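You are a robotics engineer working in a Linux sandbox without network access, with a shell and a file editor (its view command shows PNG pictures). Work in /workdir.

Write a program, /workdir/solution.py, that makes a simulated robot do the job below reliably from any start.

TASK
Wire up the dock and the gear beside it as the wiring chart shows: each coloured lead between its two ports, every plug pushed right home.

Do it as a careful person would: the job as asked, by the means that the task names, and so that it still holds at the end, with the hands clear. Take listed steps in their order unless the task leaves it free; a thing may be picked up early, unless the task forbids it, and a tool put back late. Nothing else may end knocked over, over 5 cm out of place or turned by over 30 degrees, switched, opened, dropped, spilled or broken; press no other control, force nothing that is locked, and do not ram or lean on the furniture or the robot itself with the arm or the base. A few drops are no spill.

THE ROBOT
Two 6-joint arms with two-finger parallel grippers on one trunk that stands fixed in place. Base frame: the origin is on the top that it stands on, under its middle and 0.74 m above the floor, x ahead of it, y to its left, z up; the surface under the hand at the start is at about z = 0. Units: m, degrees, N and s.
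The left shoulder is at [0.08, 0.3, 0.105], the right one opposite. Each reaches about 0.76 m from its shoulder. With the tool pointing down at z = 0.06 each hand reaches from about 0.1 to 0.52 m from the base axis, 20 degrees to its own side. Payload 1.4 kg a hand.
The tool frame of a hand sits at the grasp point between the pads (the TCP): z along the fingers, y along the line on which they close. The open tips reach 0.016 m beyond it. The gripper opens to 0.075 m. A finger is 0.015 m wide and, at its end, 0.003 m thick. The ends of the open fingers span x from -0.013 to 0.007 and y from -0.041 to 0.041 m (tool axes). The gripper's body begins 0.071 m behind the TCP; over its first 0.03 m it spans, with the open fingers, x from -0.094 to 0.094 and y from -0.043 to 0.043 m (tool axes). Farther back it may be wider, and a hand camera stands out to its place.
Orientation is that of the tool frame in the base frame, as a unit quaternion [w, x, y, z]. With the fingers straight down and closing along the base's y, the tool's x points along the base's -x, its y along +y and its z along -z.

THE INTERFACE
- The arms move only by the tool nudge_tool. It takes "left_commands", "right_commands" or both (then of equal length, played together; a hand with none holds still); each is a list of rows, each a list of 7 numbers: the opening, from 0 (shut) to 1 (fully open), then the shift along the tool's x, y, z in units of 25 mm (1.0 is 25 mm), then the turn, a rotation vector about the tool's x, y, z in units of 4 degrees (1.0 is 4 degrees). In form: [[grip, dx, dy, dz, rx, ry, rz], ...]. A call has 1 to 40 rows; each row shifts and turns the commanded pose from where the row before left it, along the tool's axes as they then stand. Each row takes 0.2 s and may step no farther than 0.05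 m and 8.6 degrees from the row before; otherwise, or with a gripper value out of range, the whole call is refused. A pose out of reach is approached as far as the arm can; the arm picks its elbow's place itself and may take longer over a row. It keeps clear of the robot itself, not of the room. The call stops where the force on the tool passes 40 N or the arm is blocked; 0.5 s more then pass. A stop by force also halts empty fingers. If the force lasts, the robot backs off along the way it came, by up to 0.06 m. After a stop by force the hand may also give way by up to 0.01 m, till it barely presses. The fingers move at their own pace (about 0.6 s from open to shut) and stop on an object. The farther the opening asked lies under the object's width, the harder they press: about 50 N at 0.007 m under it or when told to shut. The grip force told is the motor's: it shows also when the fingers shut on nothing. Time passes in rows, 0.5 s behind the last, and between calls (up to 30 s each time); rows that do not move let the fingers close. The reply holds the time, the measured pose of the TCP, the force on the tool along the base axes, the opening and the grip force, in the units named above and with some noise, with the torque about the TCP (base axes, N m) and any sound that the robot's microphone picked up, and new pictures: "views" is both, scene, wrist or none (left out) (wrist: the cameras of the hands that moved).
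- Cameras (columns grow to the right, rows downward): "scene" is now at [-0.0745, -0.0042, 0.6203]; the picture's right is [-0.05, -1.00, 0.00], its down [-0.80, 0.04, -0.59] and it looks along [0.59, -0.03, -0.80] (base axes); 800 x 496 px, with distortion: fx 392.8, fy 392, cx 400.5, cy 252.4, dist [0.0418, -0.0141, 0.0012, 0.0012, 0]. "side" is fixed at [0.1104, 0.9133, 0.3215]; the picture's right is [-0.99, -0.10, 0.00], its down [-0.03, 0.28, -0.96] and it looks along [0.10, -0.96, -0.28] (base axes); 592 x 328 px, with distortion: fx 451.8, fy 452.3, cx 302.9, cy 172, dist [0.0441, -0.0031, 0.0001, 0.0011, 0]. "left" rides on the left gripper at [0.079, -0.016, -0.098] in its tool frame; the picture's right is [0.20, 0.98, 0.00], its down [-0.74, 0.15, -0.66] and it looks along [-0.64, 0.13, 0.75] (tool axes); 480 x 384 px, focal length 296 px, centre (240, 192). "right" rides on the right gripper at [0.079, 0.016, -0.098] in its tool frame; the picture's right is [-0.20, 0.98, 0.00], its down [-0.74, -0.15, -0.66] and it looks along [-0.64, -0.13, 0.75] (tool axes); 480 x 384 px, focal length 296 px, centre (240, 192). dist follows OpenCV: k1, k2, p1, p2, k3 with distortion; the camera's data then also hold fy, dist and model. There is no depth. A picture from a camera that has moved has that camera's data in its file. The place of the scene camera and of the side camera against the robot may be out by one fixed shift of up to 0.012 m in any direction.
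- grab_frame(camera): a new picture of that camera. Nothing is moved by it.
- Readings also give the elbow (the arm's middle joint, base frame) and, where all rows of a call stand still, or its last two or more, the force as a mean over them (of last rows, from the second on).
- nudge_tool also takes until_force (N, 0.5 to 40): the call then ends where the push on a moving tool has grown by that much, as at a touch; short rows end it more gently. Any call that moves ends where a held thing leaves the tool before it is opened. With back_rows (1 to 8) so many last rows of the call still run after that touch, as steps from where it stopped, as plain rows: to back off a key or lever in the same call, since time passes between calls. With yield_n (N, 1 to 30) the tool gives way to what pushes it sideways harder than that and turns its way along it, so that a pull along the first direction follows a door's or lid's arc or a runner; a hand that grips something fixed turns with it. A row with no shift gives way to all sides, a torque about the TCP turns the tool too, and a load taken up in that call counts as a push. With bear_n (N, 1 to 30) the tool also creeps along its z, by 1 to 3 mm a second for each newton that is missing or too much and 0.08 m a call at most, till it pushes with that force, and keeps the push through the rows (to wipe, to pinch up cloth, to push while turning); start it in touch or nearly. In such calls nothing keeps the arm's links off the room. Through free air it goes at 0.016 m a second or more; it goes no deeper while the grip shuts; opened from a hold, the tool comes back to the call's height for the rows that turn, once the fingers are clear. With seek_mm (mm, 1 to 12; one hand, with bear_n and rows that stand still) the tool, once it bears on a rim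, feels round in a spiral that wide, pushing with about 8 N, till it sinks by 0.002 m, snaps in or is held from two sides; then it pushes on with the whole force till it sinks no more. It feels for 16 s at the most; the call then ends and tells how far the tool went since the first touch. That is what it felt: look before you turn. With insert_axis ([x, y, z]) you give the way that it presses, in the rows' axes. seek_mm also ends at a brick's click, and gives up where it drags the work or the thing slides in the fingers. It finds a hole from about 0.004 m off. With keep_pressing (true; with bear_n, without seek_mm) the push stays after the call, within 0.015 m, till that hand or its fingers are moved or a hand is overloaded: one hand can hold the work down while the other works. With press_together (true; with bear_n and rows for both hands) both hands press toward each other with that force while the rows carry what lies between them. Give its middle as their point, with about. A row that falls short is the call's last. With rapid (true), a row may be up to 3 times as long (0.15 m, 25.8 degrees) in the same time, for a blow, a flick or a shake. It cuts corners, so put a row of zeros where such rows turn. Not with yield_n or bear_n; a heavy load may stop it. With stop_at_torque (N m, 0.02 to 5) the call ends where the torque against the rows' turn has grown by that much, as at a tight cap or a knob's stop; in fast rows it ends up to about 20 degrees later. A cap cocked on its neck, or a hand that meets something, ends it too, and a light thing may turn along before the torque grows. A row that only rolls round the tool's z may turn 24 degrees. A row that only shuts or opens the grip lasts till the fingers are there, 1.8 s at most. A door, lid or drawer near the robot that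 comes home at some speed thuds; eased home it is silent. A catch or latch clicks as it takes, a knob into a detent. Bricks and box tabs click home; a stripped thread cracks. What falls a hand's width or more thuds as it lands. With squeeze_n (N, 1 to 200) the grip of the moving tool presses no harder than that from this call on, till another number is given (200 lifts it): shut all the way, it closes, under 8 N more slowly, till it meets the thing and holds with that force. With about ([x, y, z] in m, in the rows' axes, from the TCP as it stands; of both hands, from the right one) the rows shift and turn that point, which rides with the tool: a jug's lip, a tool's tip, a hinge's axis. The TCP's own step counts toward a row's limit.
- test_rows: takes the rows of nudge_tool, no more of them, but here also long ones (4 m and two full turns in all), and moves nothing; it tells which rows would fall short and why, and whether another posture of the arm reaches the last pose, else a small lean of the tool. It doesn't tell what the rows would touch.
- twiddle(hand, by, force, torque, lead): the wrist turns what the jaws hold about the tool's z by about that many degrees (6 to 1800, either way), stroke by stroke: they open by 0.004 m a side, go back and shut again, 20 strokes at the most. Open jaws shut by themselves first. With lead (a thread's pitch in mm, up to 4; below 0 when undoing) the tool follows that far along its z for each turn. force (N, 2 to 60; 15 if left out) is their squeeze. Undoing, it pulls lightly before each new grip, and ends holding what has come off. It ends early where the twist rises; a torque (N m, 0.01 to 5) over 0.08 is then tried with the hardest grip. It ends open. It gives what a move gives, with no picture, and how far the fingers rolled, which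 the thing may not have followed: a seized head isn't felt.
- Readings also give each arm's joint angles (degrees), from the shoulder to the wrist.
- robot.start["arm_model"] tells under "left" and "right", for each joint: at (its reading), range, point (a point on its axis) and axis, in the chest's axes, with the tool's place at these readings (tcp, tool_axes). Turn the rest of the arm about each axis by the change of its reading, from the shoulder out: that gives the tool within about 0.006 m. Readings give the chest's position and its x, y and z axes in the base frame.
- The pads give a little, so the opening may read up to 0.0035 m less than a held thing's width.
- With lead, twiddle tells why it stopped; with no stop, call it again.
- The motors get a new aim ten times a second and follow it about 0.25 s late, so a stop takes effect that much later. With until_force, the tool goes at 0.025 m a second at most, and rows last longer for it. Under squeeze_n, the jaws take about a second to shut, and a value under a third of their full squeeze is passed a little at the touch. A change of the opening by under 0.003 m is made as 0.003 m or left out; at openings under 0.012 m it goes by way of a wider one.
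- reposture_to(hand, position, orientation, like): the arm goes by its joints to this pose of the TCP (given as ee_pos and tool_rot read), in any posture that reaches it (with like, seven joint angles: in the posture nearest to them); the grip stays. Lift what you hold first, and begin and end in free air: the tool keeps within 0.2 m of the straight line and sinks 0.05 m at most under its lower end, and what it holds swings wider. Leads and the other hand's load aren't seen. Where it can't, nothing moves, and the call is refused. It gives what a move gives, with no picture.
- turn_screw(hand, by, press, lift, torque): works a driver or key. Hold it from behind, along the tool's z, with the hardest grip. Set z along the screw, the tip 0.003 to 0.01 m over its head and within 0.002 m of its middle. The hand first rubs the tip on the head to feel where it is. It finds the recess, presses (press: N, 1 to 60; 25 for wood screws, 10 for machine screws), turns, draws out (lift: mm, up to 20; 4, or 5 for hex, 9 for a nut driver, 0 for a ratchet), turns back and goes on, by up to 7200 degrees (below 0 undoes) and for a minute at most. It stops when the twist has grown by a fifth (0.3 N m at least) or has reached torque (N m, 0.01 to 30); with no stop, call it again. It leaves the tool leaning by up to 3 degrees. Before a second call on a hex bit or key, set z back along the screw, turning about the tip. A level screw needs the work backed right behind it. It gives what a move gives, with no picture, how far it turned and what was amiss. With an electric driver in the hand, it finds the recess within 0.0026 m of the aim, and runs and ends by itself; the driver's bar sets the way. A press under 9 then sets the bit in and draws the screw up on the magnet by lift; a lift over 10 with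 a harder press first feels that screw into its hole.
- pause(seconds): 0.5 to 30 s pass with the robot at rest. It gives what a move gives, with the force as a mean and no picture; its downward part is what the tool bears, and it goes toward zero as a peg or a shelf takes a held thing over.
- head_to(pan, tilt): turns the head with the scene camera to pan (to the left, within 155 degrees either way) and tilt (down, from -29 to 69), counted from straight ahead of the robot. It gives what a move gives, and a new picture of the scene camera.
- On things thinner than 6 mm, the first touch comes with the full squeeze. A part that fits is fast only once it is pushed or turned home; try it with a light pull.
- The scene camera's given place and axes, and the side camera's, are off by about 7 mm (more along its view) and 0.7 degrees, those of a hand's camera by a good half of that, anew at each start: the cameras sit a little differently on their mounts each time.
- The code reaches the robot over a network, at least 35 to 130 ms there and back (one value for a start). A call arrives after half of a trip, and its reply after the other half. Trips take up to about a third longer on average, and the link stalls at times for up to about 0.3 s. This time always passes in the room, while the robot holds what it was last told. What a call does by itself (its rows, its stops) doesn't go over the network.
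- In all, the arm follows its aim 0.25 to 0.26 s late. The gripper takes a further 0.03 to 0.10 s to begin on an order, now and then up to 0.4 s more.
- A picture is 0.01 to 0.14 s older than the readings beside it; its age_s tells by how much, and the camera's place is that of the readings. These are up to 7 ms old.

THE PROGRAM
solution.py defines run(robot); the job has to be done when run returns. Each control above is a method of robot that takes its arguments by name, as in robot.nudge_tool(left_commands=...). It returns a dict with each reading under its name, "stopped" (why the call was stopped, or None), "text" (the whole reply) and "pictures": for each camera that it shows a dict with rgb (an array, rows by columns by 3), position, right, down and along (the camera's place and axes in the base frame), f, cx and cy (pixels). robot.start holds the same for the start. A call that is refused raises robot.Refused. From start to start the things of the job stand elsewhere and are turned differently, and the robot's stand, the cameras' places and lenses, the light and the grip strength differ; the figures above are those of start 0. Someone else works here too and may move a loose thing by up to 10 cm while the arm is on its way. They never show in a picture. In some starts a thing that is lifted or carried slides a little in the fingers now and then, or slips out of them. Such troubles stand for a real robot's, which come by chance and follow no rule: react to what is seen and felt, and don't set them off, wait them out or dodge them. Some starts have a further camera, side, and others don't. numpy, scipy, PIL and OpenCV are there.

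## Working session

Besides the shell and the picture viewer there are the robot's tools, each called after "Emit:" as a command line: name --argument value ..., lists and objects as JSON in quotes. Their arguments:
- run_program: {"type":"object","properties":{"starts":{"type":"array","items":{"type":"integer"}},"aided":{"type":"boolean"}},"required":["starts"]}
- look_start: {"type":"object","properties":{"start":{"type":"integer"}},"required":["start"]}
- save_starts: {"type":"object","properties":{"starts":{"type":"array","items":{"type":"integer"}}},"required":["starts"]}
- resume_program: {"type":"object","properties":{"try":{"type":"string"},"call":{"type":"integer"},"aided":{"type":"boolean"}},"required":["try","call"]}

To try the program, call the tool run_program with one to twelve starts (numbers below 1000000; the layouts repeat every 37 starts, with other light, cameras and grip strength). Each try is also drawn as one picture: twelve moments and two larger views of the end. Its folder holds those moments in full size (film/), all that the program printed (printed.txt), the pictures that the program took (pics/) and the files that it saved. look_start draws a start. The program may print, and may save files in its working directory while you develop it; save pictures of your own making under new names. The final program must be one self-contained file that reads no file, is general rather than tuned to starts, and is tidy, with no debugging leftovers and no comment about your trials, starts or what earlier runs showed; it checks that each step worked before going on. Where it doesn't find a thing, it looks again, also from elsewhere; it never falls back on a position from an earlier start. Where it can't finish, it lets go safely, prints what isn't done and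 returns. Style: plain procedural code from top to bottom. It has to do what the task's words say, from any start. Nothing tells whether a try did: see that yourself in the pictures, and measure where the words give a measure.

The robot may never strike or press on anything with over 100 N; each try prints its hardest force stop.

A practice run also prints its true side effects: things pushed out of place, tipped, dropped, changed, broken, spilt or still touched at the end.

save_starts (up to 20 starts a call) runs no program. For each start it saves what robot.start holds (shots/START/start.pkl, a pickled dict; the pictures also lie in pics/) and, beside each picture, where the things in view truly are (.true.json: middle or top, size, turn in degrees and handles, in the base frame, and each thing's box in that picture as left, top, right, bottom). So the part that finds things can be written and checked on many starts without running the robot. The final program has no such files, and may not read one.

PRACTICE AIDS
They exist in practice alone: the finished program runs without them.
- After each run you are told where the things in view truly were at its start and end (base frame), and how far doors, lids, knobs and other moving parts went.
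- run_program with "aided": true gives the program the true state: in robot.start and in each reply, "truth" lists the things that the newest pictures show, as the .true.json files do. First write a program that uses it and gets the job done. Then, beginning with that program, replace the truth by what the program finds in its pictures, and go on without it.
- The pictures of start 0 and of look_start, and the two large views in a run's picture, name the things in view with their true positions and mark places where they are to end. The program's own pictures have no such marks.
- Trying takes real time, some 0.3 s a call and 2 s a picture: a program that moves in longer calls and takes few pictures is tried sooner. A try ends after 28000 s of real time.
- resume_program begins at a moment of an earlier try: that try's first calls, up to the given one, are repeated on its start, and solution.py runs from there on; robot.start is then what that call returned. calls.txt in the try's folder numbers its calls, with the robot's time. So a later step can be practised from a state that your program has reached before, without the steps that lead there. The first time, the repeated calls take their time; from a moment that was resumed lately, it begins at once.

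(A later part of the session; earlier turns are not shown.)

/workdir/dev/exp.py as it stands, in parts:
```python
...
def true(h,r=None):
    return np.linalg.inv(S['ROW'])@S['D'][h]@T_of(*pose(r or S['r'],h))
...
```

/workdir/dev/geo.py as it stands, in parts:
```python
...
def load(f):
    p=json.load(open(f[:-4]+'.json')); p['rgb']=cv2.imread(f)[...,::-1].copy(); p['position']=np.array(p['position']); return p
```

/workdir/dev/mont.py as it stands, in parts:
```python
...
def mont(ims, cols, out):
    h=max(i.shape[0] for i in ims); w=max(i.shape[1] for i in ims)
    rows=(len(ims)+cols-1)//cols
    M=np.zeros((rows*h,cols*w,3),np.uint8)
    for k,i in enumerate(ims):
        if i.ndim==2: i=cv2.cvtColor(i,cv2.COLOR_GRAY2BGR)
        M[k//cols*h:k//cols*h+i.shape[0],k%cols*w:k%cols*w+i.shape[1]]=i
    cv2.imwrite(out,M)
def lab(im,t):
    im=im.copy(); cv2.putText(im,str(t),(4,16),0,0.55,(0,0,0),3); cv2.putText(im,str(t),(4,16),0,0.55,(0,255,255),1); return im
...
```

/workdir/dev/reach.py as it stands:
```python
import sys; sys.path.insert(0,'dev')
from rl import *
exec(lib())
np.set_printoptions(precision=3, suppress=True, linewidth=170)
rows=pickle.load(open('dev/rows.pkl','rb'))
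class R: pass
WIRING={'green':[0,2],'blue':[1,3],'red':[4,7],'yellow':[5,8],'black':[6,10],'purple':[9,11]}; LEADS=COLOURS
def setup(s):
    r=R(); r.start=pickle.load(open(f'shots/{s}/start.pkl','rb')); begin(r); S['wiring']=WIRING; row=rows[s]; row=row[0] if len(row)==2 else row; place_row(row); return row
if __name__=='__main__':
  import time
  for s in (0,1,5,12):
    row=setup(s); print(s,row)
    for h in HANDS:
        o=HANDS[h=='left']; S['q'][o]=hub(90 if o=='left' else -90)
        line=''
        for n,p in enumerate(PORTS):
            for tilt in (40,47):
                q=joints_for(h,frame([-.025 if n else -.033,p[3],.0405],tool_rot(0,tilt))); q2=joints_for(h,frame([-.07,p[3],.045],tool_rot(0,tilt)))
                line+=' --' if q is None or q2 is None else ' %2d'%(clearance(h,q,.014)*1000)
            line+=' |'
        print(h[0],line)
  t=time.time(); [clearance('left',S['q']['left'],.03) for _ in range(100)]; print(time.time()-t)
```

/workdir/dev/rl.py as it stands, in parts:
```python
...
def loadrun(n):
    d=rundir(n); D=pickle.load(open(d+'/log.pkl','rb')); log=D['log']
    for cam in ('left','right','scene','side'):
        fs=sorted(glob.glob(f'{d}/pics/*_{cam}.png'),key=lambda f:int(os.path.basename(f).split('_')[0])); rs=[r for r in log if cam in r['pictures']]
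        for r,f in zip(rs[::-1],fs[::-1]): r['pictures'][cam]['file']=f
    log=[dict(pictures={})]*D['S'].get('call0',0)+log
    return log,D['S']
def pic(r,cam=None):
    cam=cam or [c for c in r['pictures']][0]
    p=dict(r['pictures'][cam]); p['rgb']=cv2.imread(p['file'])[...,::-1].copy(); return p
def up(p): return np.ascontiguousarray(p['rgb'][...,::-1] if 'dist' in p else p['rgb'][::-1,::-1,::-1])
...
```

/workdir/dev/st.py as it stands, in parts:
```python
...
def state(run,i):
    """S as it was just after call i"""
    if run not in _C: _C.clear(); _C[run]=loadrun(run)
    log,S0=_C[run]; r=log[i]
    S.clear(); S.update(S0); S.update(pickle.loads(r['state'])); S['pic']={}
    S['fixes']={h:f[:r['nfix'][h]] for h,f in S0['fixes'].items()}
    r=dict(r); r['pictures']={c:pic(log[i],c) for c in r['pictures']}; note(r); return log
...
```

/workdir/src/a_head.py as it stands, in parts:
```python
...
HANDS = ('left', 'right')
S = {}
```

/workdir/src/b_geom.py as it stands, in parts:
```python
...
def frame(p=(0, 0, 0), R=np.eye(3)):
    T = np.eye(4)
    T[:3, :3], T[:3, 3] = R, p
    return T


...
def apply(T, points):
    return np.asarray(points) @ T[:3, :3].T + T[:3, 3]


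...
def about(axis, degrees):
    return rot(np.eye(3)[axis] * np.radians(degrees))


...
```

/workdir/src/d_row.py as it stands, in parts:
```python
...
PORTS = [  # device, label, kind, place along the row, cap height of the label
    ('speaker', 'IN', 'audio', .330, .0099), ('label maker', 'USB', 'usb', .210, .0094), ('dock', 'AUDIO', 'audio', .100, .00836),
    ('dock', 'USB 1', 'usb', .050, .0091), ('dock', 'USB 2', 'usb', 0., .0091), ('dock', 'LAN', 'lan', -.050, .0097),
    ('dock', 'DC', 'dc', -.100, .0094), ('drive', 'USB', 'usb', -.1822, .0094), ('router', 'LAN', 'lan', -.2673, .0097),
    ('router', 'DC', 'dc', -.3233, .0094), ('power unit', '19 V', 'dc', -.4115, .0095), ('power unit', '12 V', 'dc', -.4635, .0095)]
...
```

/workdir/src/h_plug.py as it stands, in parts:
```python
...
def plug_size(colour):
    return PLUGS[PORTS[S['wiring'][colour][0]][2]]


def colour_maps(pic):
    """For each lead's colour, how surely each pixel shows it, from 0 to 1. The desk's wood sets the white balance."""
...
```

```bash
cd /workdir; ls runs/025_start2 runs/025_start2/film; cat runs/025_start2/printed.txt | head -30; ls runs/*.png runs/025*/*.png 2>/dev/null | head; ./lg 25_2 | grep -v "feel\|push True\|rear_rise" | head -120
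```

```text
runs/025_start2:
calls.txt
dbg.txt
film
film.png
log.pkl
pics
printed.txt
solution.py

runs/025_start2/film:
00_0s.png
01_26s.png
02_60s.png
03_103s.png
04_146s.png
05_194s.png
06_261s.png
07_339s.png
08_420s.png
09_505s.png
10_579s.png
11_648s.png
home [0, 1, 2, 3, 4, 5, 6, 7, 8, 9, 10, 11]
runs/025_start2/film.png
runs/025_start23/film.png
runs/025_start4/film.png
60 get_ready -> None
61 choose_plug -> red [-82.7 62.2 6] yaw 115.1 sure 0.93 [7]
62 look_closely right -> red [-79.7 69.6 6] yaw 114.9 sure 1.09 clutter 0
66 take right 0.0290 -> 0.0169 off [1.3 2.6 4.5] F [6 3 8]
79 peck 0.0 0.3 [-4.3 -1.8 -0.7] [-3 -0 0.1] [0.1 1.3 -0.1] [2.2 -0.1 1.5] [-6 0 -1]
84 peck 0.0 -0.7 [-4.5 -1.1 0.2] [-3.3 -0.3 -2.1] [1.2 -0.3 -0.3] [3 -1 1.7] [-4 4 1]
91 plug_in right red 7 -> True
96 choose_plug -> red [-118 -23.9 6] yaw 90.5 sure 0.99 [4]
97 look_closely right -> red [-118 -22.8 6] yaw 92.6 sure 1.15 clutter 0
101 take right 0.0290 -> 0.0167 off [0.4 1.5 1.5] F [-4 -4 3]
114 peck 0.0 0.3 [-4.5 -1 2.4] [-2.3 -1.5 -0.2] [-0.2 0.2 -0.3] [3.5 -2.4 1.4] [-3 8 3]
120 plug_in right red 4 -> True
125 choose_plug -> green [-87 420.9 6] yaw 107.5 sure 0.90 [2]
126 look_closely left -> green [-89.2 421.3 6] yaw 111.1 sure 1.08 clutter 0
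130 take left 0.0230 -> 0.0110 off [0.6 0.1 0.2] F [5 3 6]
133 carry left 0.0230 -> True
137 take_in_two_grips left 0.0230 -> 0.0108 [-84.1 422.2 6] yaw 90.0 off [0.1 1.1 0.2]
150 peck 0.0 0.3 [-6.2 1.6 -1.4] [-2.1 0.2 -0] [1 -0 -0.5] [3.2 1.2 2] [-5 -1 -4]
157 plug_in left green 2 -> True
162 choose_plug -> green [-119.1 287.5 6] yaw 60.4 sure 0.97 [0]
163 look_closely left -> green [-120.7 287.6 6] yaw 61.9 sure 1.12 clutter 0
167 take left 0.0230 -> 0.0106 off [-0.4 0.2 -0.6] F [1 -0 3]
180 peck 0.0 0.3 [-6.4 -2.7 -2.9] [-1.8 0 0.9] [1.3 -0.2 0.2] [3.1 -1.7 1.7] [-4 0 -1]
187 plug_in left green 0 -> True
192 choose_plug -> purple [-93.7 -282.4 6.5] yaw 76.7 sure 0.94 [11]
193 look_closely right -> purple [-90.5 -282.5 6.5] yaw 77.4 sure 1.12 clutter 0
197 take right 0.0240 -> 0.0119 off [0.8 -0.4 0.5] F [-1 0 3]
210 peck 0.0 0.3 [-6.1 0.7 -2.1] [-2.4 0.8 0.7] [0.7 -0.2 -0.3] [2.5 0.9 2] [-4 0 -4]
215 peck 0.0 -0.7 [-7.1 0.7 -2.1] [-3.4 0.8 -3.1] [1.2 0.9 -0.2] [2.8 1.9 1.4] [-10 -1 -3]
223 plug_in right purple 11 -> True
228 choose_plug -> purple [-140.7 -273.3 6.5] yaw 59.2 sure 0.94 [9]
229 look_closely right -> purple [-138.7 -274.1 6.5] yaw 60.4 sure 1.12 clutter 0
233 take right 0.0240 -> 0.0117 off [-0.8 1.2 0.6] F [3 -0 3]
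246 peck 0.0 0.3 [-7.1 -2.6 -2.7] [-1.9 0.6 0.5] [1 -0.6 0.1] [3.3 -1 1.9] [-12 -2 -1]
253 plug_in right purple 9 -> True
258 choose_plug -> black [-196.5 -247.9 6.5] yaw 61.5 sure 0.73 [10]
259 look_closely right -> black [-194.7 -251.1 6.5] yaw 63.7 sure 0.93 clutter 0
263 take right 0.0240 -> 0.0121 off [-0.3 0.1 -0.6] F [-1 -2 6]
276 peck 0.0 0.3 [-8 -1.1 -2] [-0.8 -1.3 1.1] [-0.5 -0.8 0.3] [3.3 -2 2.1] [-3 -0 2]
282 plug_in right black 10 -> True
287 choose_plug -> black [-241.1 -218.3 6.5] yaw 66.9 sure 0.81 [6]
288 look_closely right -> black [-240.5 -223.2 6.5] yaw 70.0 sure 0.74 clutter 95
292 take right 0.0240 -> 0.0119 off [0.3 1.1 1.2] F [-3 -2 5]
305 peck 0.0 0.3 [-3.3 -0.9 2.1] [-2.8 -0.1 -0.7] [-0.8 -1.5 0.1] [2.8 -2.1 2.5] [-10 -4 -4]
311 plug_in right black 6 -> True
316 choose_plug -> yellow [-209.3 -62.6 7] yaw 61.3 sure 0.84 [8]
317 look_closely right -> yellow [-207.8 -64.4 7] yaw 64.7 sure 1.04 clutter 51
321 take right 0.0270 -> 0.0149 off [-0.1 1.2 0.4] F [-0 -0 4]
334 peck 0.0 0.3 [-7 -0.5 -0.8] [-2 -0.5 -0.8] [1.9 0 0.5] [3.2 0.3 2.7] [-3 -0 -3]
341 plug_in right yellow 8 -> True
346 choose_plug -> yellow [-258.9 -36.7 7] yaw 76.7 sure 0.92 [5]
347 look_closely right -> yellow [-257.6 -39.3 7] yaw 76.1 sure 1.06 clutter 0
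351 take right 0.0270 -> 0.0149 off [0.9 0.7 0.4] F [0 -1 4]
364 peck 0.0 0.3 [-4.8 -2.2 0.1] [-0.8 1.4 2.1] [0.8 -1 0.3] [5.1 -3.2 2.4] [-3 7 -1]
371 plug_in right yellow 5 -> True
376 choose_plug -> blue [-231.8 333.2 6] yaw 76.9 sure 0.68 [3]
377 look_closely left -> blue [-236 328.4 6] yaw 81.3 sure 1.00 clutter 0
381 take left 0.0290 -> 0.0167 off [0.2 0.3 -0.3] F [2 1 2]
394 peck 0.0 0.3 [-6.1 2 0.4] [-2 0.7 -0.2] [0.8 -0.2 0.4] [3.3 1 2.3] [-6 0 -2]
400 plug_in left blue 3 -> True
405 choose_plug -> blue [-284.7 346.2 6] yaw 86.8 sure 0.65 [1]
406 look_closely left -> blue [-288.7 339.7 6] yaw 90.1 sure 0.99 clutter 0
410 take left 0.0290 -> 0.0169 off [-0.5 -0.3 -0.4] F [2 3 4]
413 carry left 0.0290 -> True
417 take_in_two_grips left 0.0290 -> 0.0169 [-275.4 321.4 6] yaw -18.0 off [0.6 -0.5 -0.2]
430 peck 0.0 0.3 [-7.2 -1.1 -0.6] [-2.8 -0.8 -1] [1 1.2 -2.2] [2 1 -0.4] [-2 -0 -1]
435 peck 0.0 -0.7 [-7.4 -1.3 -1.7] [-1.8 0.2 -2.1] [1 0.1 -1.7] [3 -1.4 -0] [-10 0 -1]
443 plug_in left blue 1 -> True
```

View /workdir/runs/025_start2/film.png

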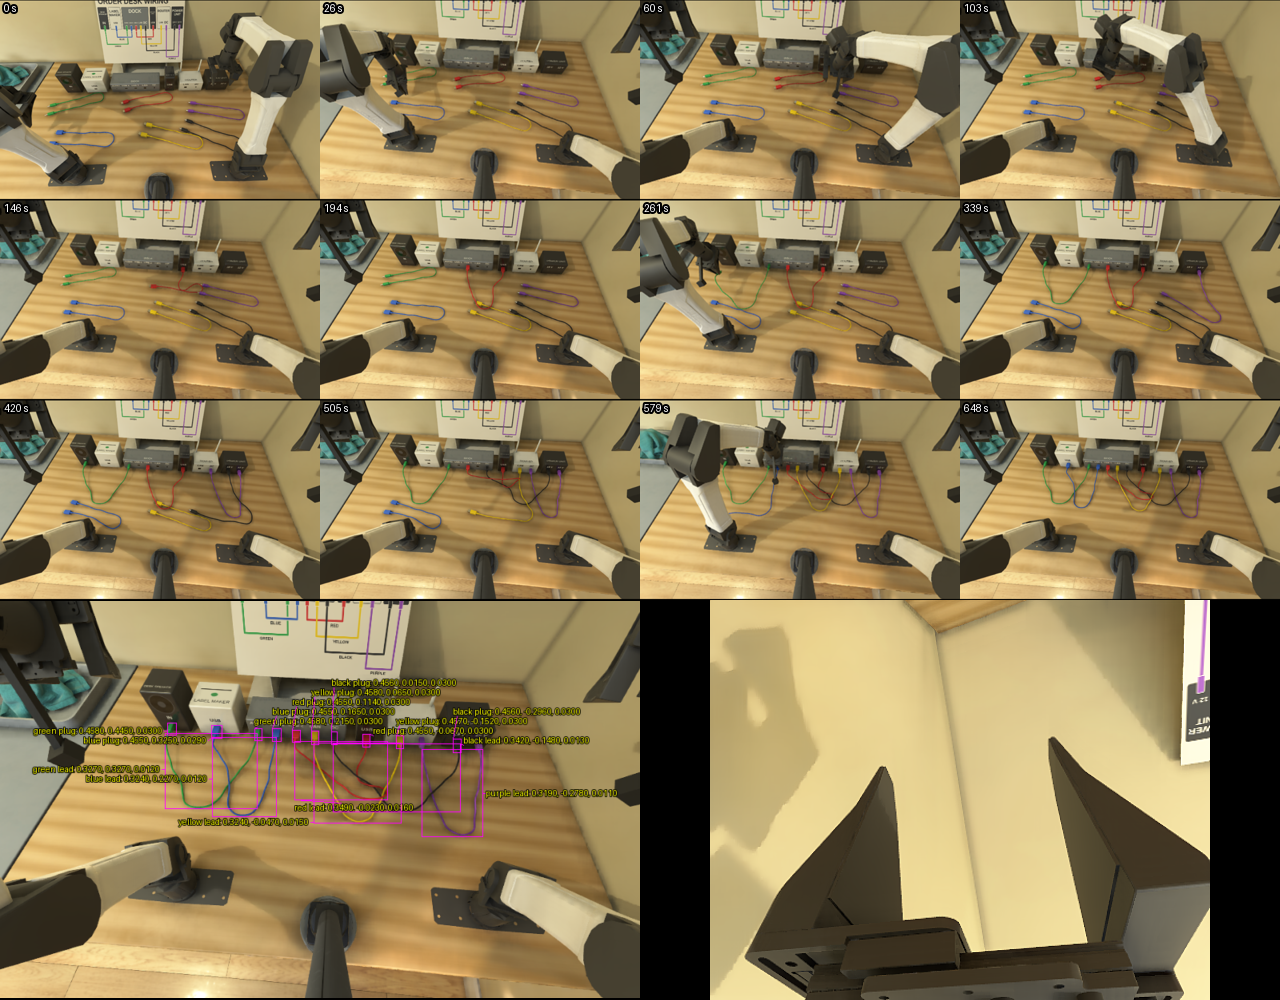

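View /workdir/runs/025_start4/film.png

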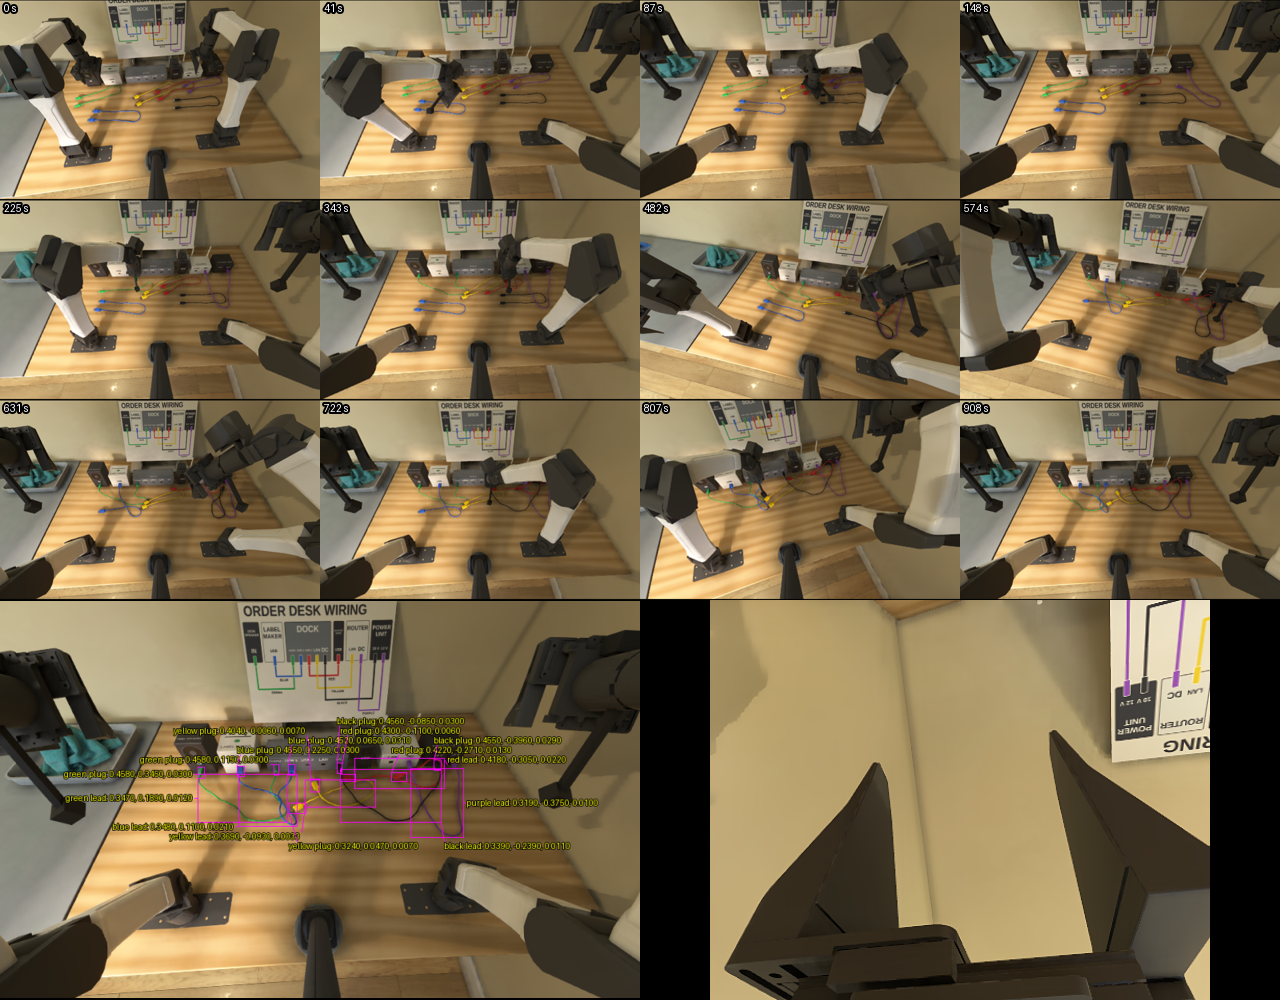

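```bash
cd /workdir; cat dev/base.py; cat dev/ov3.py; cat dev/plan1.py; cat dev/mont.py; ls shots | head -50 | tr '\n' ' '; cat shots/4/pics/000_scene.true.json | head -c 1500
```

```text
import numpy as np, cv2, time, pickle
from scipy.spatial.transform import Rotation as Rot
np.set_printoptions(precision=4, suppress=True, linewidth=150)
def pose(r,h):
    q=r[h+'_tool_rot']; return np.array(r[h+'_ee_pos'],float), Rot.from_quat([q[1],q[2],q[3],q[0]]).as_matrix()
def toolR(yaw,tilt):
    return Rot.from_euler('z',yaw,degrees=True).as_matrix()@Rot.from_euler('y',-tilt,degrees=True).as_matrix()@np.diag([-1.,1,-1])
def rows_to(p,R,p1,R1,g,step=0.03,ang=7,n=None):
    rv=Rot.from_matrix(R.T@R1).as_rotvec()
    if n is None: n=max(1,int(np.ceil(max(np.linalg.norm(p1-p)/step,np.degrees(np.linalg.norm(rv))/ang))))
    rows=[]
    for i in range(n):
        Ri=R@Rot.from_rotvec(rv*i/n).as_matrix()
        rows.append([g]+list(Ri.T@(p1-p)/n/0.025)+list(np.degrees(rv)/n/4))
    return [[float(x) for x in r] for r in rows]
def rep(r,h,tag='',p1=None,R1=None):
    p,R=pose(r,h)
    s=f"{tag} t={r['time']} p={p} F={r[h+'_contact_force']} w={r[h+'_width']} gf={r[h+'_gripper_force']} j={r[h+'_joint angles']} stop={r['stopped']}"
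    if p1 is not None: s+=f" err={(p-p1)*1000} rot={np.degrees(Rot.from_matrix(R@R1.T).as_rotvec())}"
    print(s)
exec(open('/workdir/dev/st.py').read())
state('23',144); v=hand_view('left',np.array([-.127,.34]),.12); P=min(find_plugs(v,'green'),key=lambda p:np.linalg.norm(p['P'][:2,3]-[-.127,.34]))['P']
state('24',150); L=gripped(tool('left'),P)
ims=[]
for run,i in (('24',150),('24',152),('23',123),('23',150),('23',153),('23',166),('22',163),('22',235)):
    try: state(run,i); p=S['pic']['left']
    except KeyError: state(run,i-1); p=S['pic']['left']
    S['load']['left']=L; C=S['mount']['left']; k=6
    im=cv2.resize(up(p),None,fx=k,fy=k,interpolation=cv2.INTER_CUBIC); draw_plug(im,p,C,L,PLUGS['audio'],k=k)
    c=(np.array([479,383])-project(p,C,middle(L))[0])*k; x,y=np.int32(c); ims.append(lab(im[y-220:y+220,x-220:x+220].copy(),run+' '+str(i)))
    print(run,i,rear_rise('left','green'),opening('left'),S['reply']['left_gripper_force'])
mont(ims,4,'/workdir/v/a.png')
import sys; sys.path.insert(0,'dev')
from reach import *
import json,time
def truth(s):
    seen={}
    for f in glob.glob(f'shots/{s}/pics/*.true.json'):
        for t in json.load(open(f))['things']:
            if t['name'].endswith('plug'): seen[(t['name'],tuple(t['centre']))]=t
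    out=[]
    for t in seen.values():
        c=t['name'].split()[0]; size=plug_size(c); P=S['base']@frame(t['centre'],about(2,t['yaw']+90))@frame([(size[3]+.038)/2-size[3],0,0]); out.append((c,P))
    return out
def parked():
    for h in HANDS: S['q'][h]=S['aim'][h]=np.radians([0,-32,80,80,90,0])
if __name__=='__main__':
  for s in range(37):
    setup(s); parked(); line=''; t0=time.time(); T=truth(s)
    for c,P in T:
        pl=list(direct_plans(c,P)); ports={p['port'] for p in pl}
        if len(ports)<2:
            g=[(h,next(lifting_grips(h,P,plug_size(c)),None)) for h in HANDS] if not ports else []
            line+=' %s(%d,%d,%d)%s'%(c,*(middle(P)[:2]*1000),heading(P[:,0]),list(ports) or ['%s%d'%(h[0],np.degrees(np.arcsin(x[0][2,1]))) for h,x in g if x] or 'NONE')
    print(s,len(T),'%.1f'%(time.time()-t0),line, [clearance(h,S['q'][h],OPEN).round(3) for h in HANDS if clearance(h,S['q'][h],OPEN)<.015])
import cv2, numpy as np, sys
def mont(ims, cols, out):
    h=max(i.shape[0] for i in ims); w=max(i.shape[1] for i in ims)
    rows=(len(ims)+cols-1)//cols
    M=np.zeros((rows*h,cols*w,3),np.uint8)
    for k,i in enumerate(ims):
        if i.ndim==2: i=cv2.cvtColor(i,cv2.COLOR_GRAY2BGR)
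        M[k//cols*h:k//cols*h+i.shape[0],k%cols*w:k%cols*w+i.shape[1]]=i
    cv2.imwrite(out,M)
def lab(im,t):
    im=im.copy(); cv2.putText(im,str(t),(4,16),0,0.55,(0,0,0),3); cv2.putText(im,str(t),(4,16),0,0.55,(0,255,255),1); return im
if __name__=='__main__':
    out=sys.argv[1]; cols=int(sys.argv[2]); sc=float(sys.argv[3])
    mont([lab(cv2.resize(cv2.imread(f),None,fx=sc,fy=sc,interpolation=cv2.INTER_CUBIC if sc>1 else cv2.INTER_AREA),f.split('/')[-1][:-4] if 'shots' not in f else f.split('/')[1]) for f in sys.argv[4:]],cols,out)
0 1 10 11 12 13 14 15 16 17 18 19 2 20 21 22 23 24 25 26 27 28 29 3 30 31 32 33 34 35 36 4 5 6 7 8 9 {"time_s": 0.0, "things": [{"name": "green lead", "centre": [0.405, 0.282, 0.003], "corners": [[0.341, 0.39, 0.006], [0.409, 0.184, 0.002], [0.457, 0.2, 0.002], [0.393, 0.399, 0.006]], "top_z": 0.006, "box": [206, 212, 303, 259]}, {"name": "green plug", "centre": [0.333, 0.413, 0.006], "size": [0.012, 0.012, 0.052], "yaw": 19.0, "tilt": 90, "foot_top_z": [0.0, 0.012], "box": [181, 257, 207, 268]}, {"name": "green plug", "centre": [0.385, 0.422, 0.006], "size": [0.012, 0.012, 0.052], "yaw": 19.0, "tilt": 90, "foot_top_z": [0.0, 0.012], "box": [183, 240, 208, 249]}, {"name": "blue lead", "centre": [0.243, 0.172, 0.003], "corners": [[0.205, 0.083, 0.002], [0.25, 0.073, 0.002], [0.283, 0.282, 0.006], [0.233, 0.297, 0.006]], "top_z": 0.006, "box": [241, 275, 352, 305]}, {"name": "blue plug", "centre": [0.236, 0.318, 0.006], "size": [0.018, 0.012, 0.047], "yaw": -7.0, "tilt": 90, "foot_top_z": [0.0, 0.012], "box": [217, 294, 242, 304]}, {"name": "blue plug", "centre": [0.286, 0.304, 0.006], "size": [0.018, 0.012, 0.047], "yaw": -7.0, "tilt": 90, "foot_top_z": [0.0, 0.012], "box": [229, 272, 253, 281]}, {"name": "red lead", "centre": [0.4, -0.177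, 0.003], "corners": [[0.335, -0.074, 0.006], [0.404, -0.278, 0.002], [0.444, -0.256, 0.002], [0.386, -0.06, 0.006]], "top_z": 0.006, "box": [401, 201, 486, 242]}, {"name": "red plug", "centre": [0.326, -0.055, 0.006], "size": [0.018, 0.012, 0.047], "yaw": 24.0, "tilt": 90, "foot_top_z": [0.0, 0.012], "box": [392, 240, 410, 252]}, {"name": "
```

```bash
cd /workdir; cat dev/reach.py | head -30; cat > dev/lay.py <<'E'
import sys; sys.path.insert(0,'dev')
from reach import *
import json
from mont import *
BGR=dict(green=(0,160,0),blue=(255,60,0),red=(0,0,255),yellow=(0,200,230),black=(0,0,0),purple=(160,0,160))
def things(s):
    seen={}
    for f in glob.glob(f'shots/{s}/pics/*.true.json'):
        for t in json.load(open(f))['things']: seen[(t['name'],tuple(t['centre']))]=t
    return list(seen.values())
def truth(s):
    out=[]
    for t in things(s):
        if t['name'].endswith('plug'):
            c=t['name'].split()[0]; size=plug_size(c); out.append((c,S['base']@frame(t['centre'],about(2,t['yaw']+90))@frame([(size[3]+.038)/2-size[3],0,0])))
    return out
if __name__=='__main__':
  ims=[]
  k=300
  f=lambda p:(int((.55-p[1])*k),int((.03-p[0])*k))
  for s in range(37):
    setup(s); im=np.full((int(.48*k),int(1.2*k),3),235,np.uint8)
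    for c,ps in S['wiring'].items():
        for p in ps: cv2.circle(im,f((.012,PORTS[p][3])),3,BGR[c],-1)
    for h in HANDS: cv2.circle(im,f(S['arm'][h]['points'][0]),12,(150,150,150),-1)
    for t in things(s):
        if t['name'].endswith('lead'): cv2.polylines(im,[np.int32([f(p) for p in apply(S['base'],t['corners'])])],True,BGR[t['name'].split()[0]],1,cv2.LINE_AA)
    for c,P in truth(s): cv2.line(im,f(P[:3,3]),f(apply(P,[-.028,0,0])),BGR[c],4)
    cv2.rectangle(im,(0,0),(im.shape[1]-1,im.shape[0]-1),(0,0,0)); cv2.putText(im,str(s),(4,im.shape[0]-6),0,.6,(0,0,0),2)
    ims.append(im)
  mont(ims,4,'v/a.png')
E
rm -f v/a.png; python3 dev/lay.py
```

```text
import sys; sys.path.insert(0,'dev')
from rl import *
exec(lib())
np.set_printoptions(precision=3, suppress=True, linewidth=170)
rows=pickle.load(open('dev/rows.pkl','rb'))
class R: pass
WIRING={'green':[0,2],'blue':[1,3],'red':[4,7],'yellow':[5,8],'black':[6,10],'purple':[9,11]}; LEADS=COLOURS
def setup(s):
    r=R(); r.start=pickle.load(open(f'shots/{s}/start.pkl','rb')); begin(r); S['wiring']=WIRING; row=rows[s]; row=row[0] if len(row)==2 else row; place_row(row); return row
if __name__=='__main__':
  import time
  for s in (0,1,5,12):
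    row=setup(s); print(s,row)
    for h in HANDS:
        o=HANDS[h=='left']; S['q'][o]=hub(90 if o=='left' else -90)
        line=''
        for n,p in enumerate(PORTS):
            for tilt in (40,47):
                q=joints_for(h,frame([-.025 if n else -.033,p[3],.0405],tool_rot(0,tilt))); q2=joints_for(h,frame([-.07,p[3],.045],tool_rot(0,tilt)))
                line+=' --' if q is None or q2 is None else ' %2d'%(clearance(h,q,.014)*1000)
            line+=' |'
        print(h[0],line)
  t=time.time(); [clearance('left',S['q']['left'],.03) for _ in range(100)]; print(time.time()-t)
```

View /workdir/v/a.png

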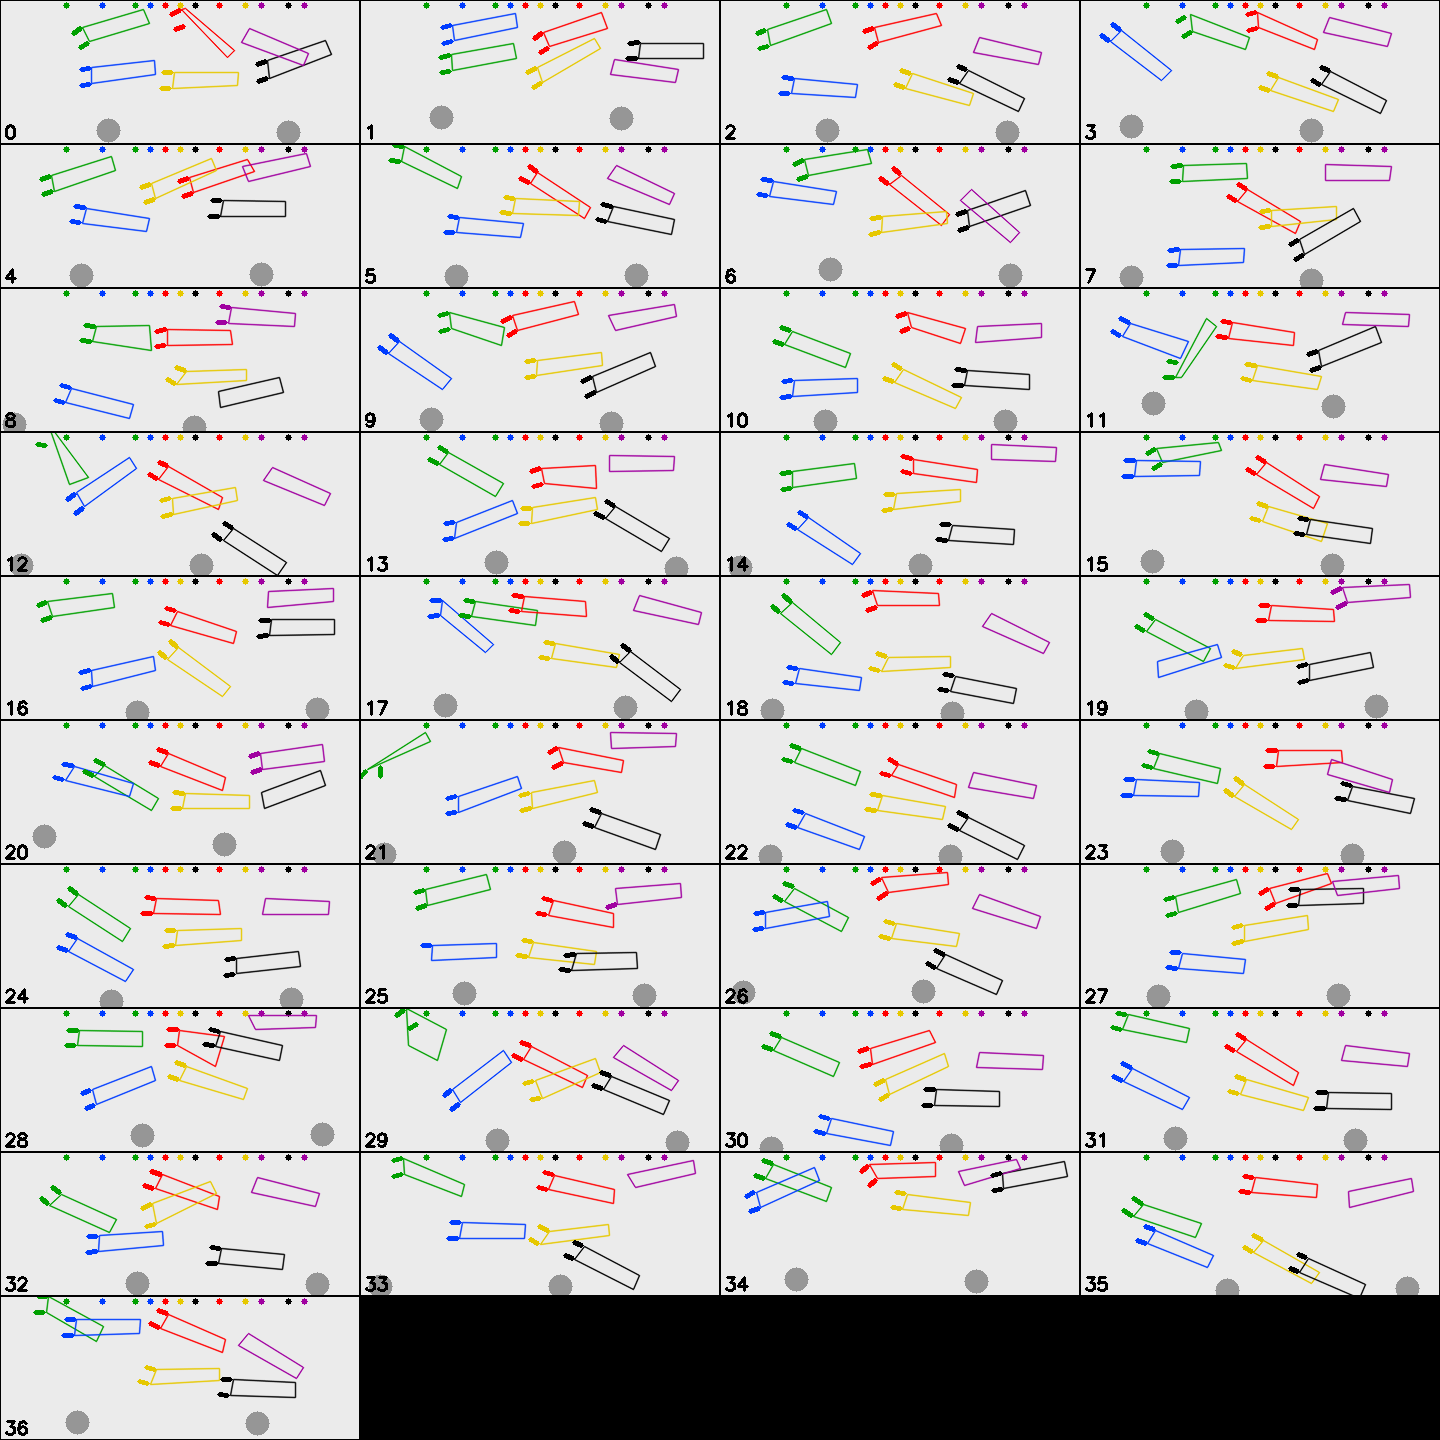

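```bash
cd /workdir; for r in 25_4 25_23; do echo == $r; ./lg $r | grep "clutter [1-9]\|>>\|False\|put_away\|take " | grep -v "push True" | cut -c1-130 | awk '/take /{if(!c)next} {c=/clutter/; print}'; done
```

```text
== 25_4
101 look_closely right -> purple [-104.9 -382.2 6.5] yaw 57.9 sure 1.11 clutter 9
105 take right 0.0240 -> 0.0118 off [0.4 -0.3 0] F [-2 2 2]
131 look_closely left -> green [-92.1 419 6] yaw 110.1 sure 1.11 clutter 13
135 take left 0.0230 -> 0.0109 off [-0.6 -0.5 -1.1] F [-1 -1 1]
177 look_closely left -> green [-118.4 317.4 6] yaw 98.0 sure 1.02 clutter 38
181 take left 0.0230 -> 0.0109 off [-0.1 -0.1 0.2] F [4 1 3]
300 look_closely right -> black [-226.4 -143.1 6.5] yaw 126.4 sure 0.56 clutter 191
304 take right 0.0240 -> 0.0118 off [-4.4 -0.9 1.8] F [5 -4 10]
306 >> heard: pop, pop
329 >> stopped in row 1 (right hand): the force on the tool passed its limit at 40 N (the readings are from after the stop); the c
333 push False [4.7 2.2 -0.8] [5.4 2.6 -0.5] [5.8 2.7 -0.2] [6.4 2.5 0.4] [7.3 2.8 1] [7.4 3 1.1] [4.5 1.7 -1.6]STOP [8.3 2.9 1.4]
334 plug_in right black 10 -> False
338 put_away right black -> None
346 look_closely left -> blue [-234.8 315.9 6] yaw 84.1 sure 1.04 clutter 9
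350 take left 0.0290 -> 0.0170 off [-0.1 0.1 -0.5] F [-3 -0 1]
582 >> stopped in row 1 (left hand): the arm was blocked; the commanded pose is now the measured one
585 push False [6.5 5.6 0.4] [8 6.2 1] [9 7.1 1.6] [10.7 7.8 2.4] [12.4 8.6 3.1] [13.5 8.8 2.8] [14 8.9 2.9] [7.7 4 0]STOP [10.9 6
586 plug_in left blue 3 -> False
587 >> stopped in row 1 (left hand): the held thing left the tool; the commanded pose is now the measured one
591 put_away left blue -> None
625 push False [4.6 -1.8 0.2] [5.7 -2.4 0.8] [9.6 -3.1 1.6] [11.7 -4.2 1.5] [13.4 -4.9 1.6] [13.9 -4.9 1.3] [14.7 -5.6 1.8] [15.2 
626 plug_in right yellow 5 -> False
630 put_away right yellow -> None
== 25_23
155 look_closely left -> green [-160.8 334.4 6] yaw 84.9 sure 1.11 clutter 124
159 take left 0.0230 -> 0.0108 off [1.9 1.1 1.6] F [-1 0 1]
233 plug_in left green 0 -> False
237 put_away left green -> None
337 look_closely right -> purple [-180.3 -200.8 6.5] yaw 87.5 sure 0.85 clutter 192
341 take right 0.0240 -> 0.0118 off [-0.6 3.4 2] F [3 -1 5]
343 >> heard: pop
482 >> right hand out of reach, approached as far as the arm can: row 14 (row 14: the arm would meet the robot's body; short by 0.
484 >> right hand out of reach, approached as far as the arm can: row 2 (row 2: the arm would meet the robot's body; short by 0.00
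485 >> right hand out of reach, approached as far as the arm can: row 1 (row 1: the arm would meet the robot's body; short by 0.00
486 >> right hand out of reach, approached as far as the arm can: row 11 (row 11: the arm would meet the robot's body; short by 0.
488 >> right hand out of reach, approached as far as the arm can: row 9 (row 9: the arm would meet the robot's body; short by 0.01
489 >> right hand out of reach, approached as far as the arm can: row 1 (row 1: the arm would meet the robot's body; short by 0.00
```

```bash
cd /workdir; cat > dev/two.py <<'E'
import sys; sys.path.insert(0,'/workdir/dev')
from rl import *
# cols scale run:idx ...
cols=int(sys.argv[1]); sc=float(sys.argv[2]); ims=[]; logs={}
for a in sys.argv[3:]:
    r,i=a.split(':'); i=int(i)
    if r not in logs: logs[r]=loadrun(r)[0]
    while not logs[r][i]['pictures']: i+=1
    im=up(pic(logs[r][i]))
    if im.shape[1]>500: im=im[60:444,160:640]
    ims.append(lab(cv2.resize(im,None,fx=sc,fy=sc,interpolation=cv2.INTER_CUBIC if sc>1 else cv2.INTER_AREA),f'{r}:{i}'))
mont(ims,cols,'/workdir/v/a.png')
E
rm -f v/a.png; python3 dev/two.py 3 1 25_4:300 25_4:305 25_4:308 25_23:337 25_23:342 25_23:345 25_23:155 25_23:160 25_23:164
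```

```text
(no output)
```

View /workdir/v/a.png

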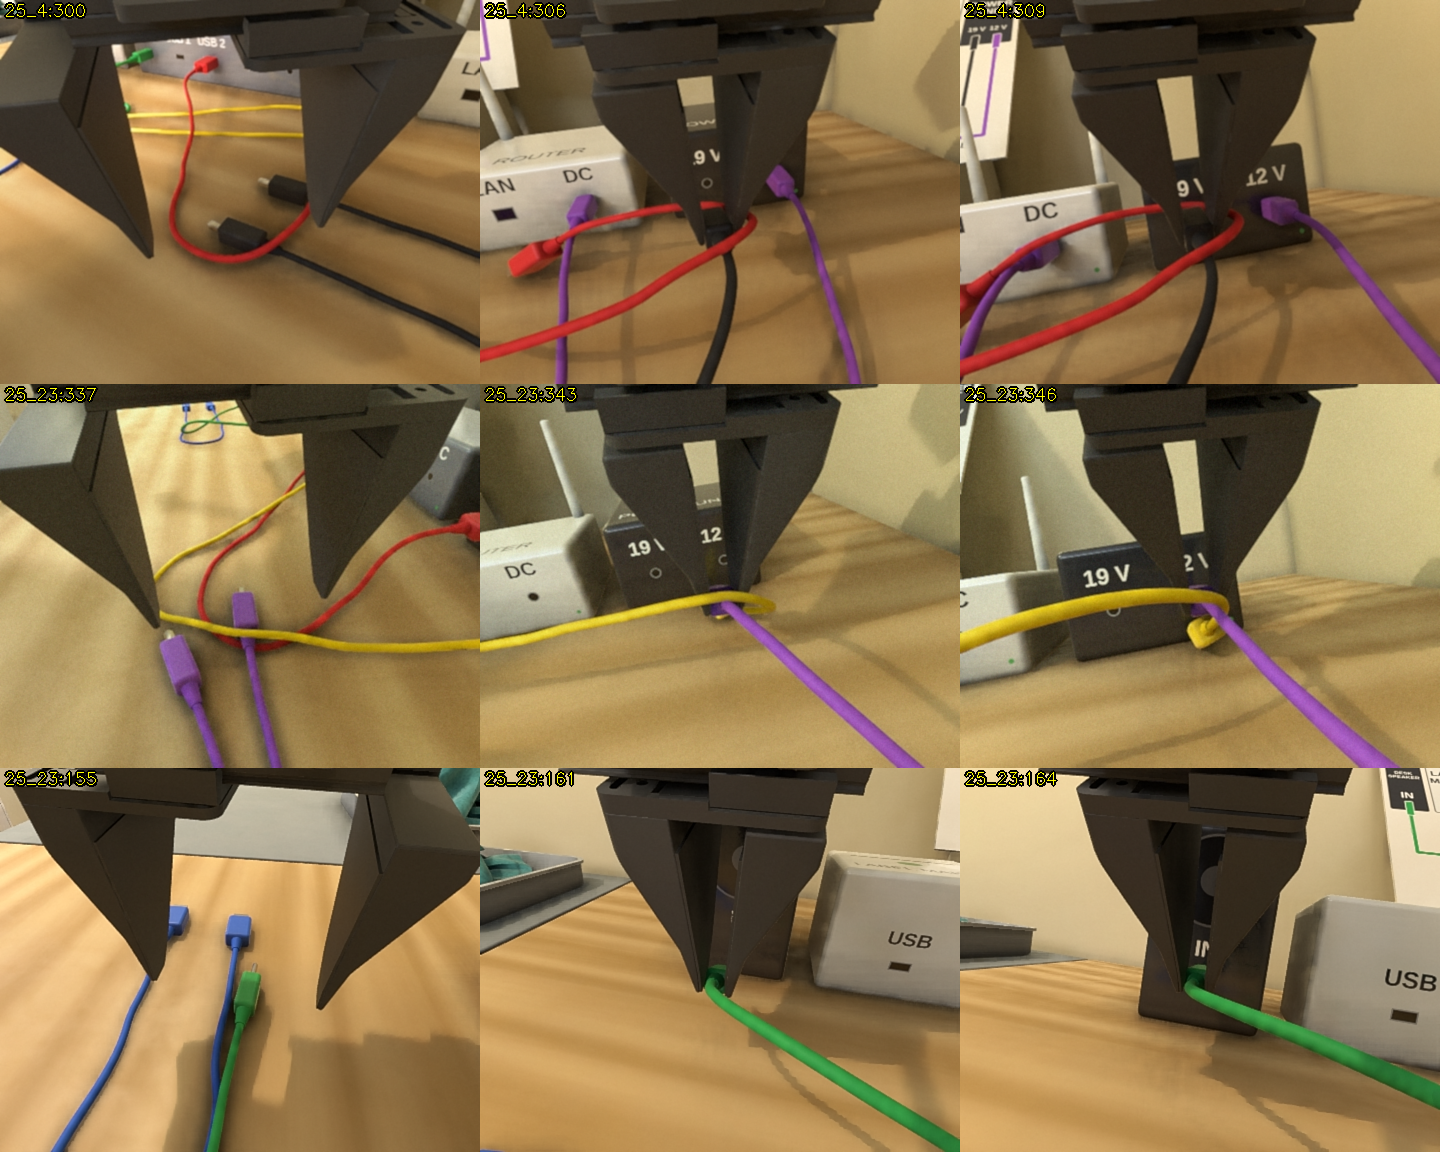

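```bash
cd /workdir; for r in 25_4 25_23 25_2; do ./lg $r | grep "black" | grep "look_cl\|choose" | cut -c1-100; done; cat > dev/bk2.py <<'E'
exec(open('/workdir/dev/st.py').read())
ims=[]
for a in sys.argv[1:]:
    r,i=a.split(':'); i=int(i); log=state(r,i); c=list(log[i]['pictures'])[0]; p=S['pic'][c]
    rgb=p['rgb'].astype(np.float32); R,G,B=np.moveaxis(cv2.blur(rgb,(2,2)),2,0)
    sat=np.clip((R-B)/(R+12)/.7,0,1)
    f=lambda m:(np.uint8(m*255)[::-1,::-1] if c!='scene' else np.uint8(m*255)[100:340,200:680])
    ims+=[x[80:330] if c!='scene' else x for x in (up(p) if c!='scene' else up(p)[100:340,200:680],f(colour_maps(p)['black']),f(sat))]
mont(ims,3,'/workdir/v/a.png')
E
rm -f v/a.png; python3 dev/bk2.py 25_4:300 25_2:288 25_2:259 25_23:482 25_23:480
```

```text
297 choose_plug -> black [-222 -147.3 6.5] yaw 116.1 sure 0.62 [6, 10]
300 look_closely right -> black [-226.4 -143.1 6.5] yaw 126.4 sure 0.56 clutter 191
388 choose_plug -> black [-162.1 -174.1 6.5] yaw 86.8 sure 0.92 [6, 10]
391 look_closely right -> black [-163.9 -170.2 6.5] yaw 86.0 sure 0.94 clutter 0
425 choose_plug -> black [-181 -390.2 6.5] yaw 13.6 sure 0.37 [6]
434 choose_plug -> black [-113.6 -391.5 6.5] yaw 5.7 sure 0.41 [6]
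441 choose_plug -> black [-316.3 -419.7 6.5] yaw -88.2 sure 0.38 [6]
455 choose_plug -> black [-178.4 -389.2 6.5] yaw 15.7 sure 0.35 [6]
467 choose_plug -> black [-129.7 -392.8 6.5] yaw 150.7 sure 0.36 [6]
471 look_closely right -> black [-41.1 -448.7 6.5] yaw -36.8 sure 0.51 clutter 0
481 choose_plug -> black [-326.2 -452.2 6.5] yaw -89.9 sure 0.35 [6, 10]
258 choose_plug -> black [-196.5 -247.9 6.5] yaw 61.5 sure 0.73 [10]
259 look_closely right -> black [-194.7 -251.1 6.5] yaw 63.7 sure 0.93 clutter 0
287 choose_plug -> black [-241.1 -218.3 6.5] yaw 66.9 sure 0.81 [6]
288 look_closely right -> black [-240.5 -223.2 6.5] yaw 70.0 sure 0.74 clutter 95Traceback (most recent call last):
  File "/workdir/dev/bk2.py", line 4, in <module>
    r,i=a.split(':'); i=int(i); log=state(r,i); c=list(log[i]['pictures'])[0]; p=S['pic'][c]
                                                  ~~~~~~~~~~~~~~~~~~~~~~~~^^^
IndexError: list index out of range
```

```bash
cd /workdir; sed -i "s/log=state(r,i); c=/log=state(r,i); i=max(j for j in range(i+1) if log[j]['pictures']); state(r,i); c=/" dev/bk2.py; rm -f v/a.png; python3 dev/bk2.py 25_4:300 25_2:288 25_23:471 25_23:481 25_2:258
```

```text
(no output)
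```

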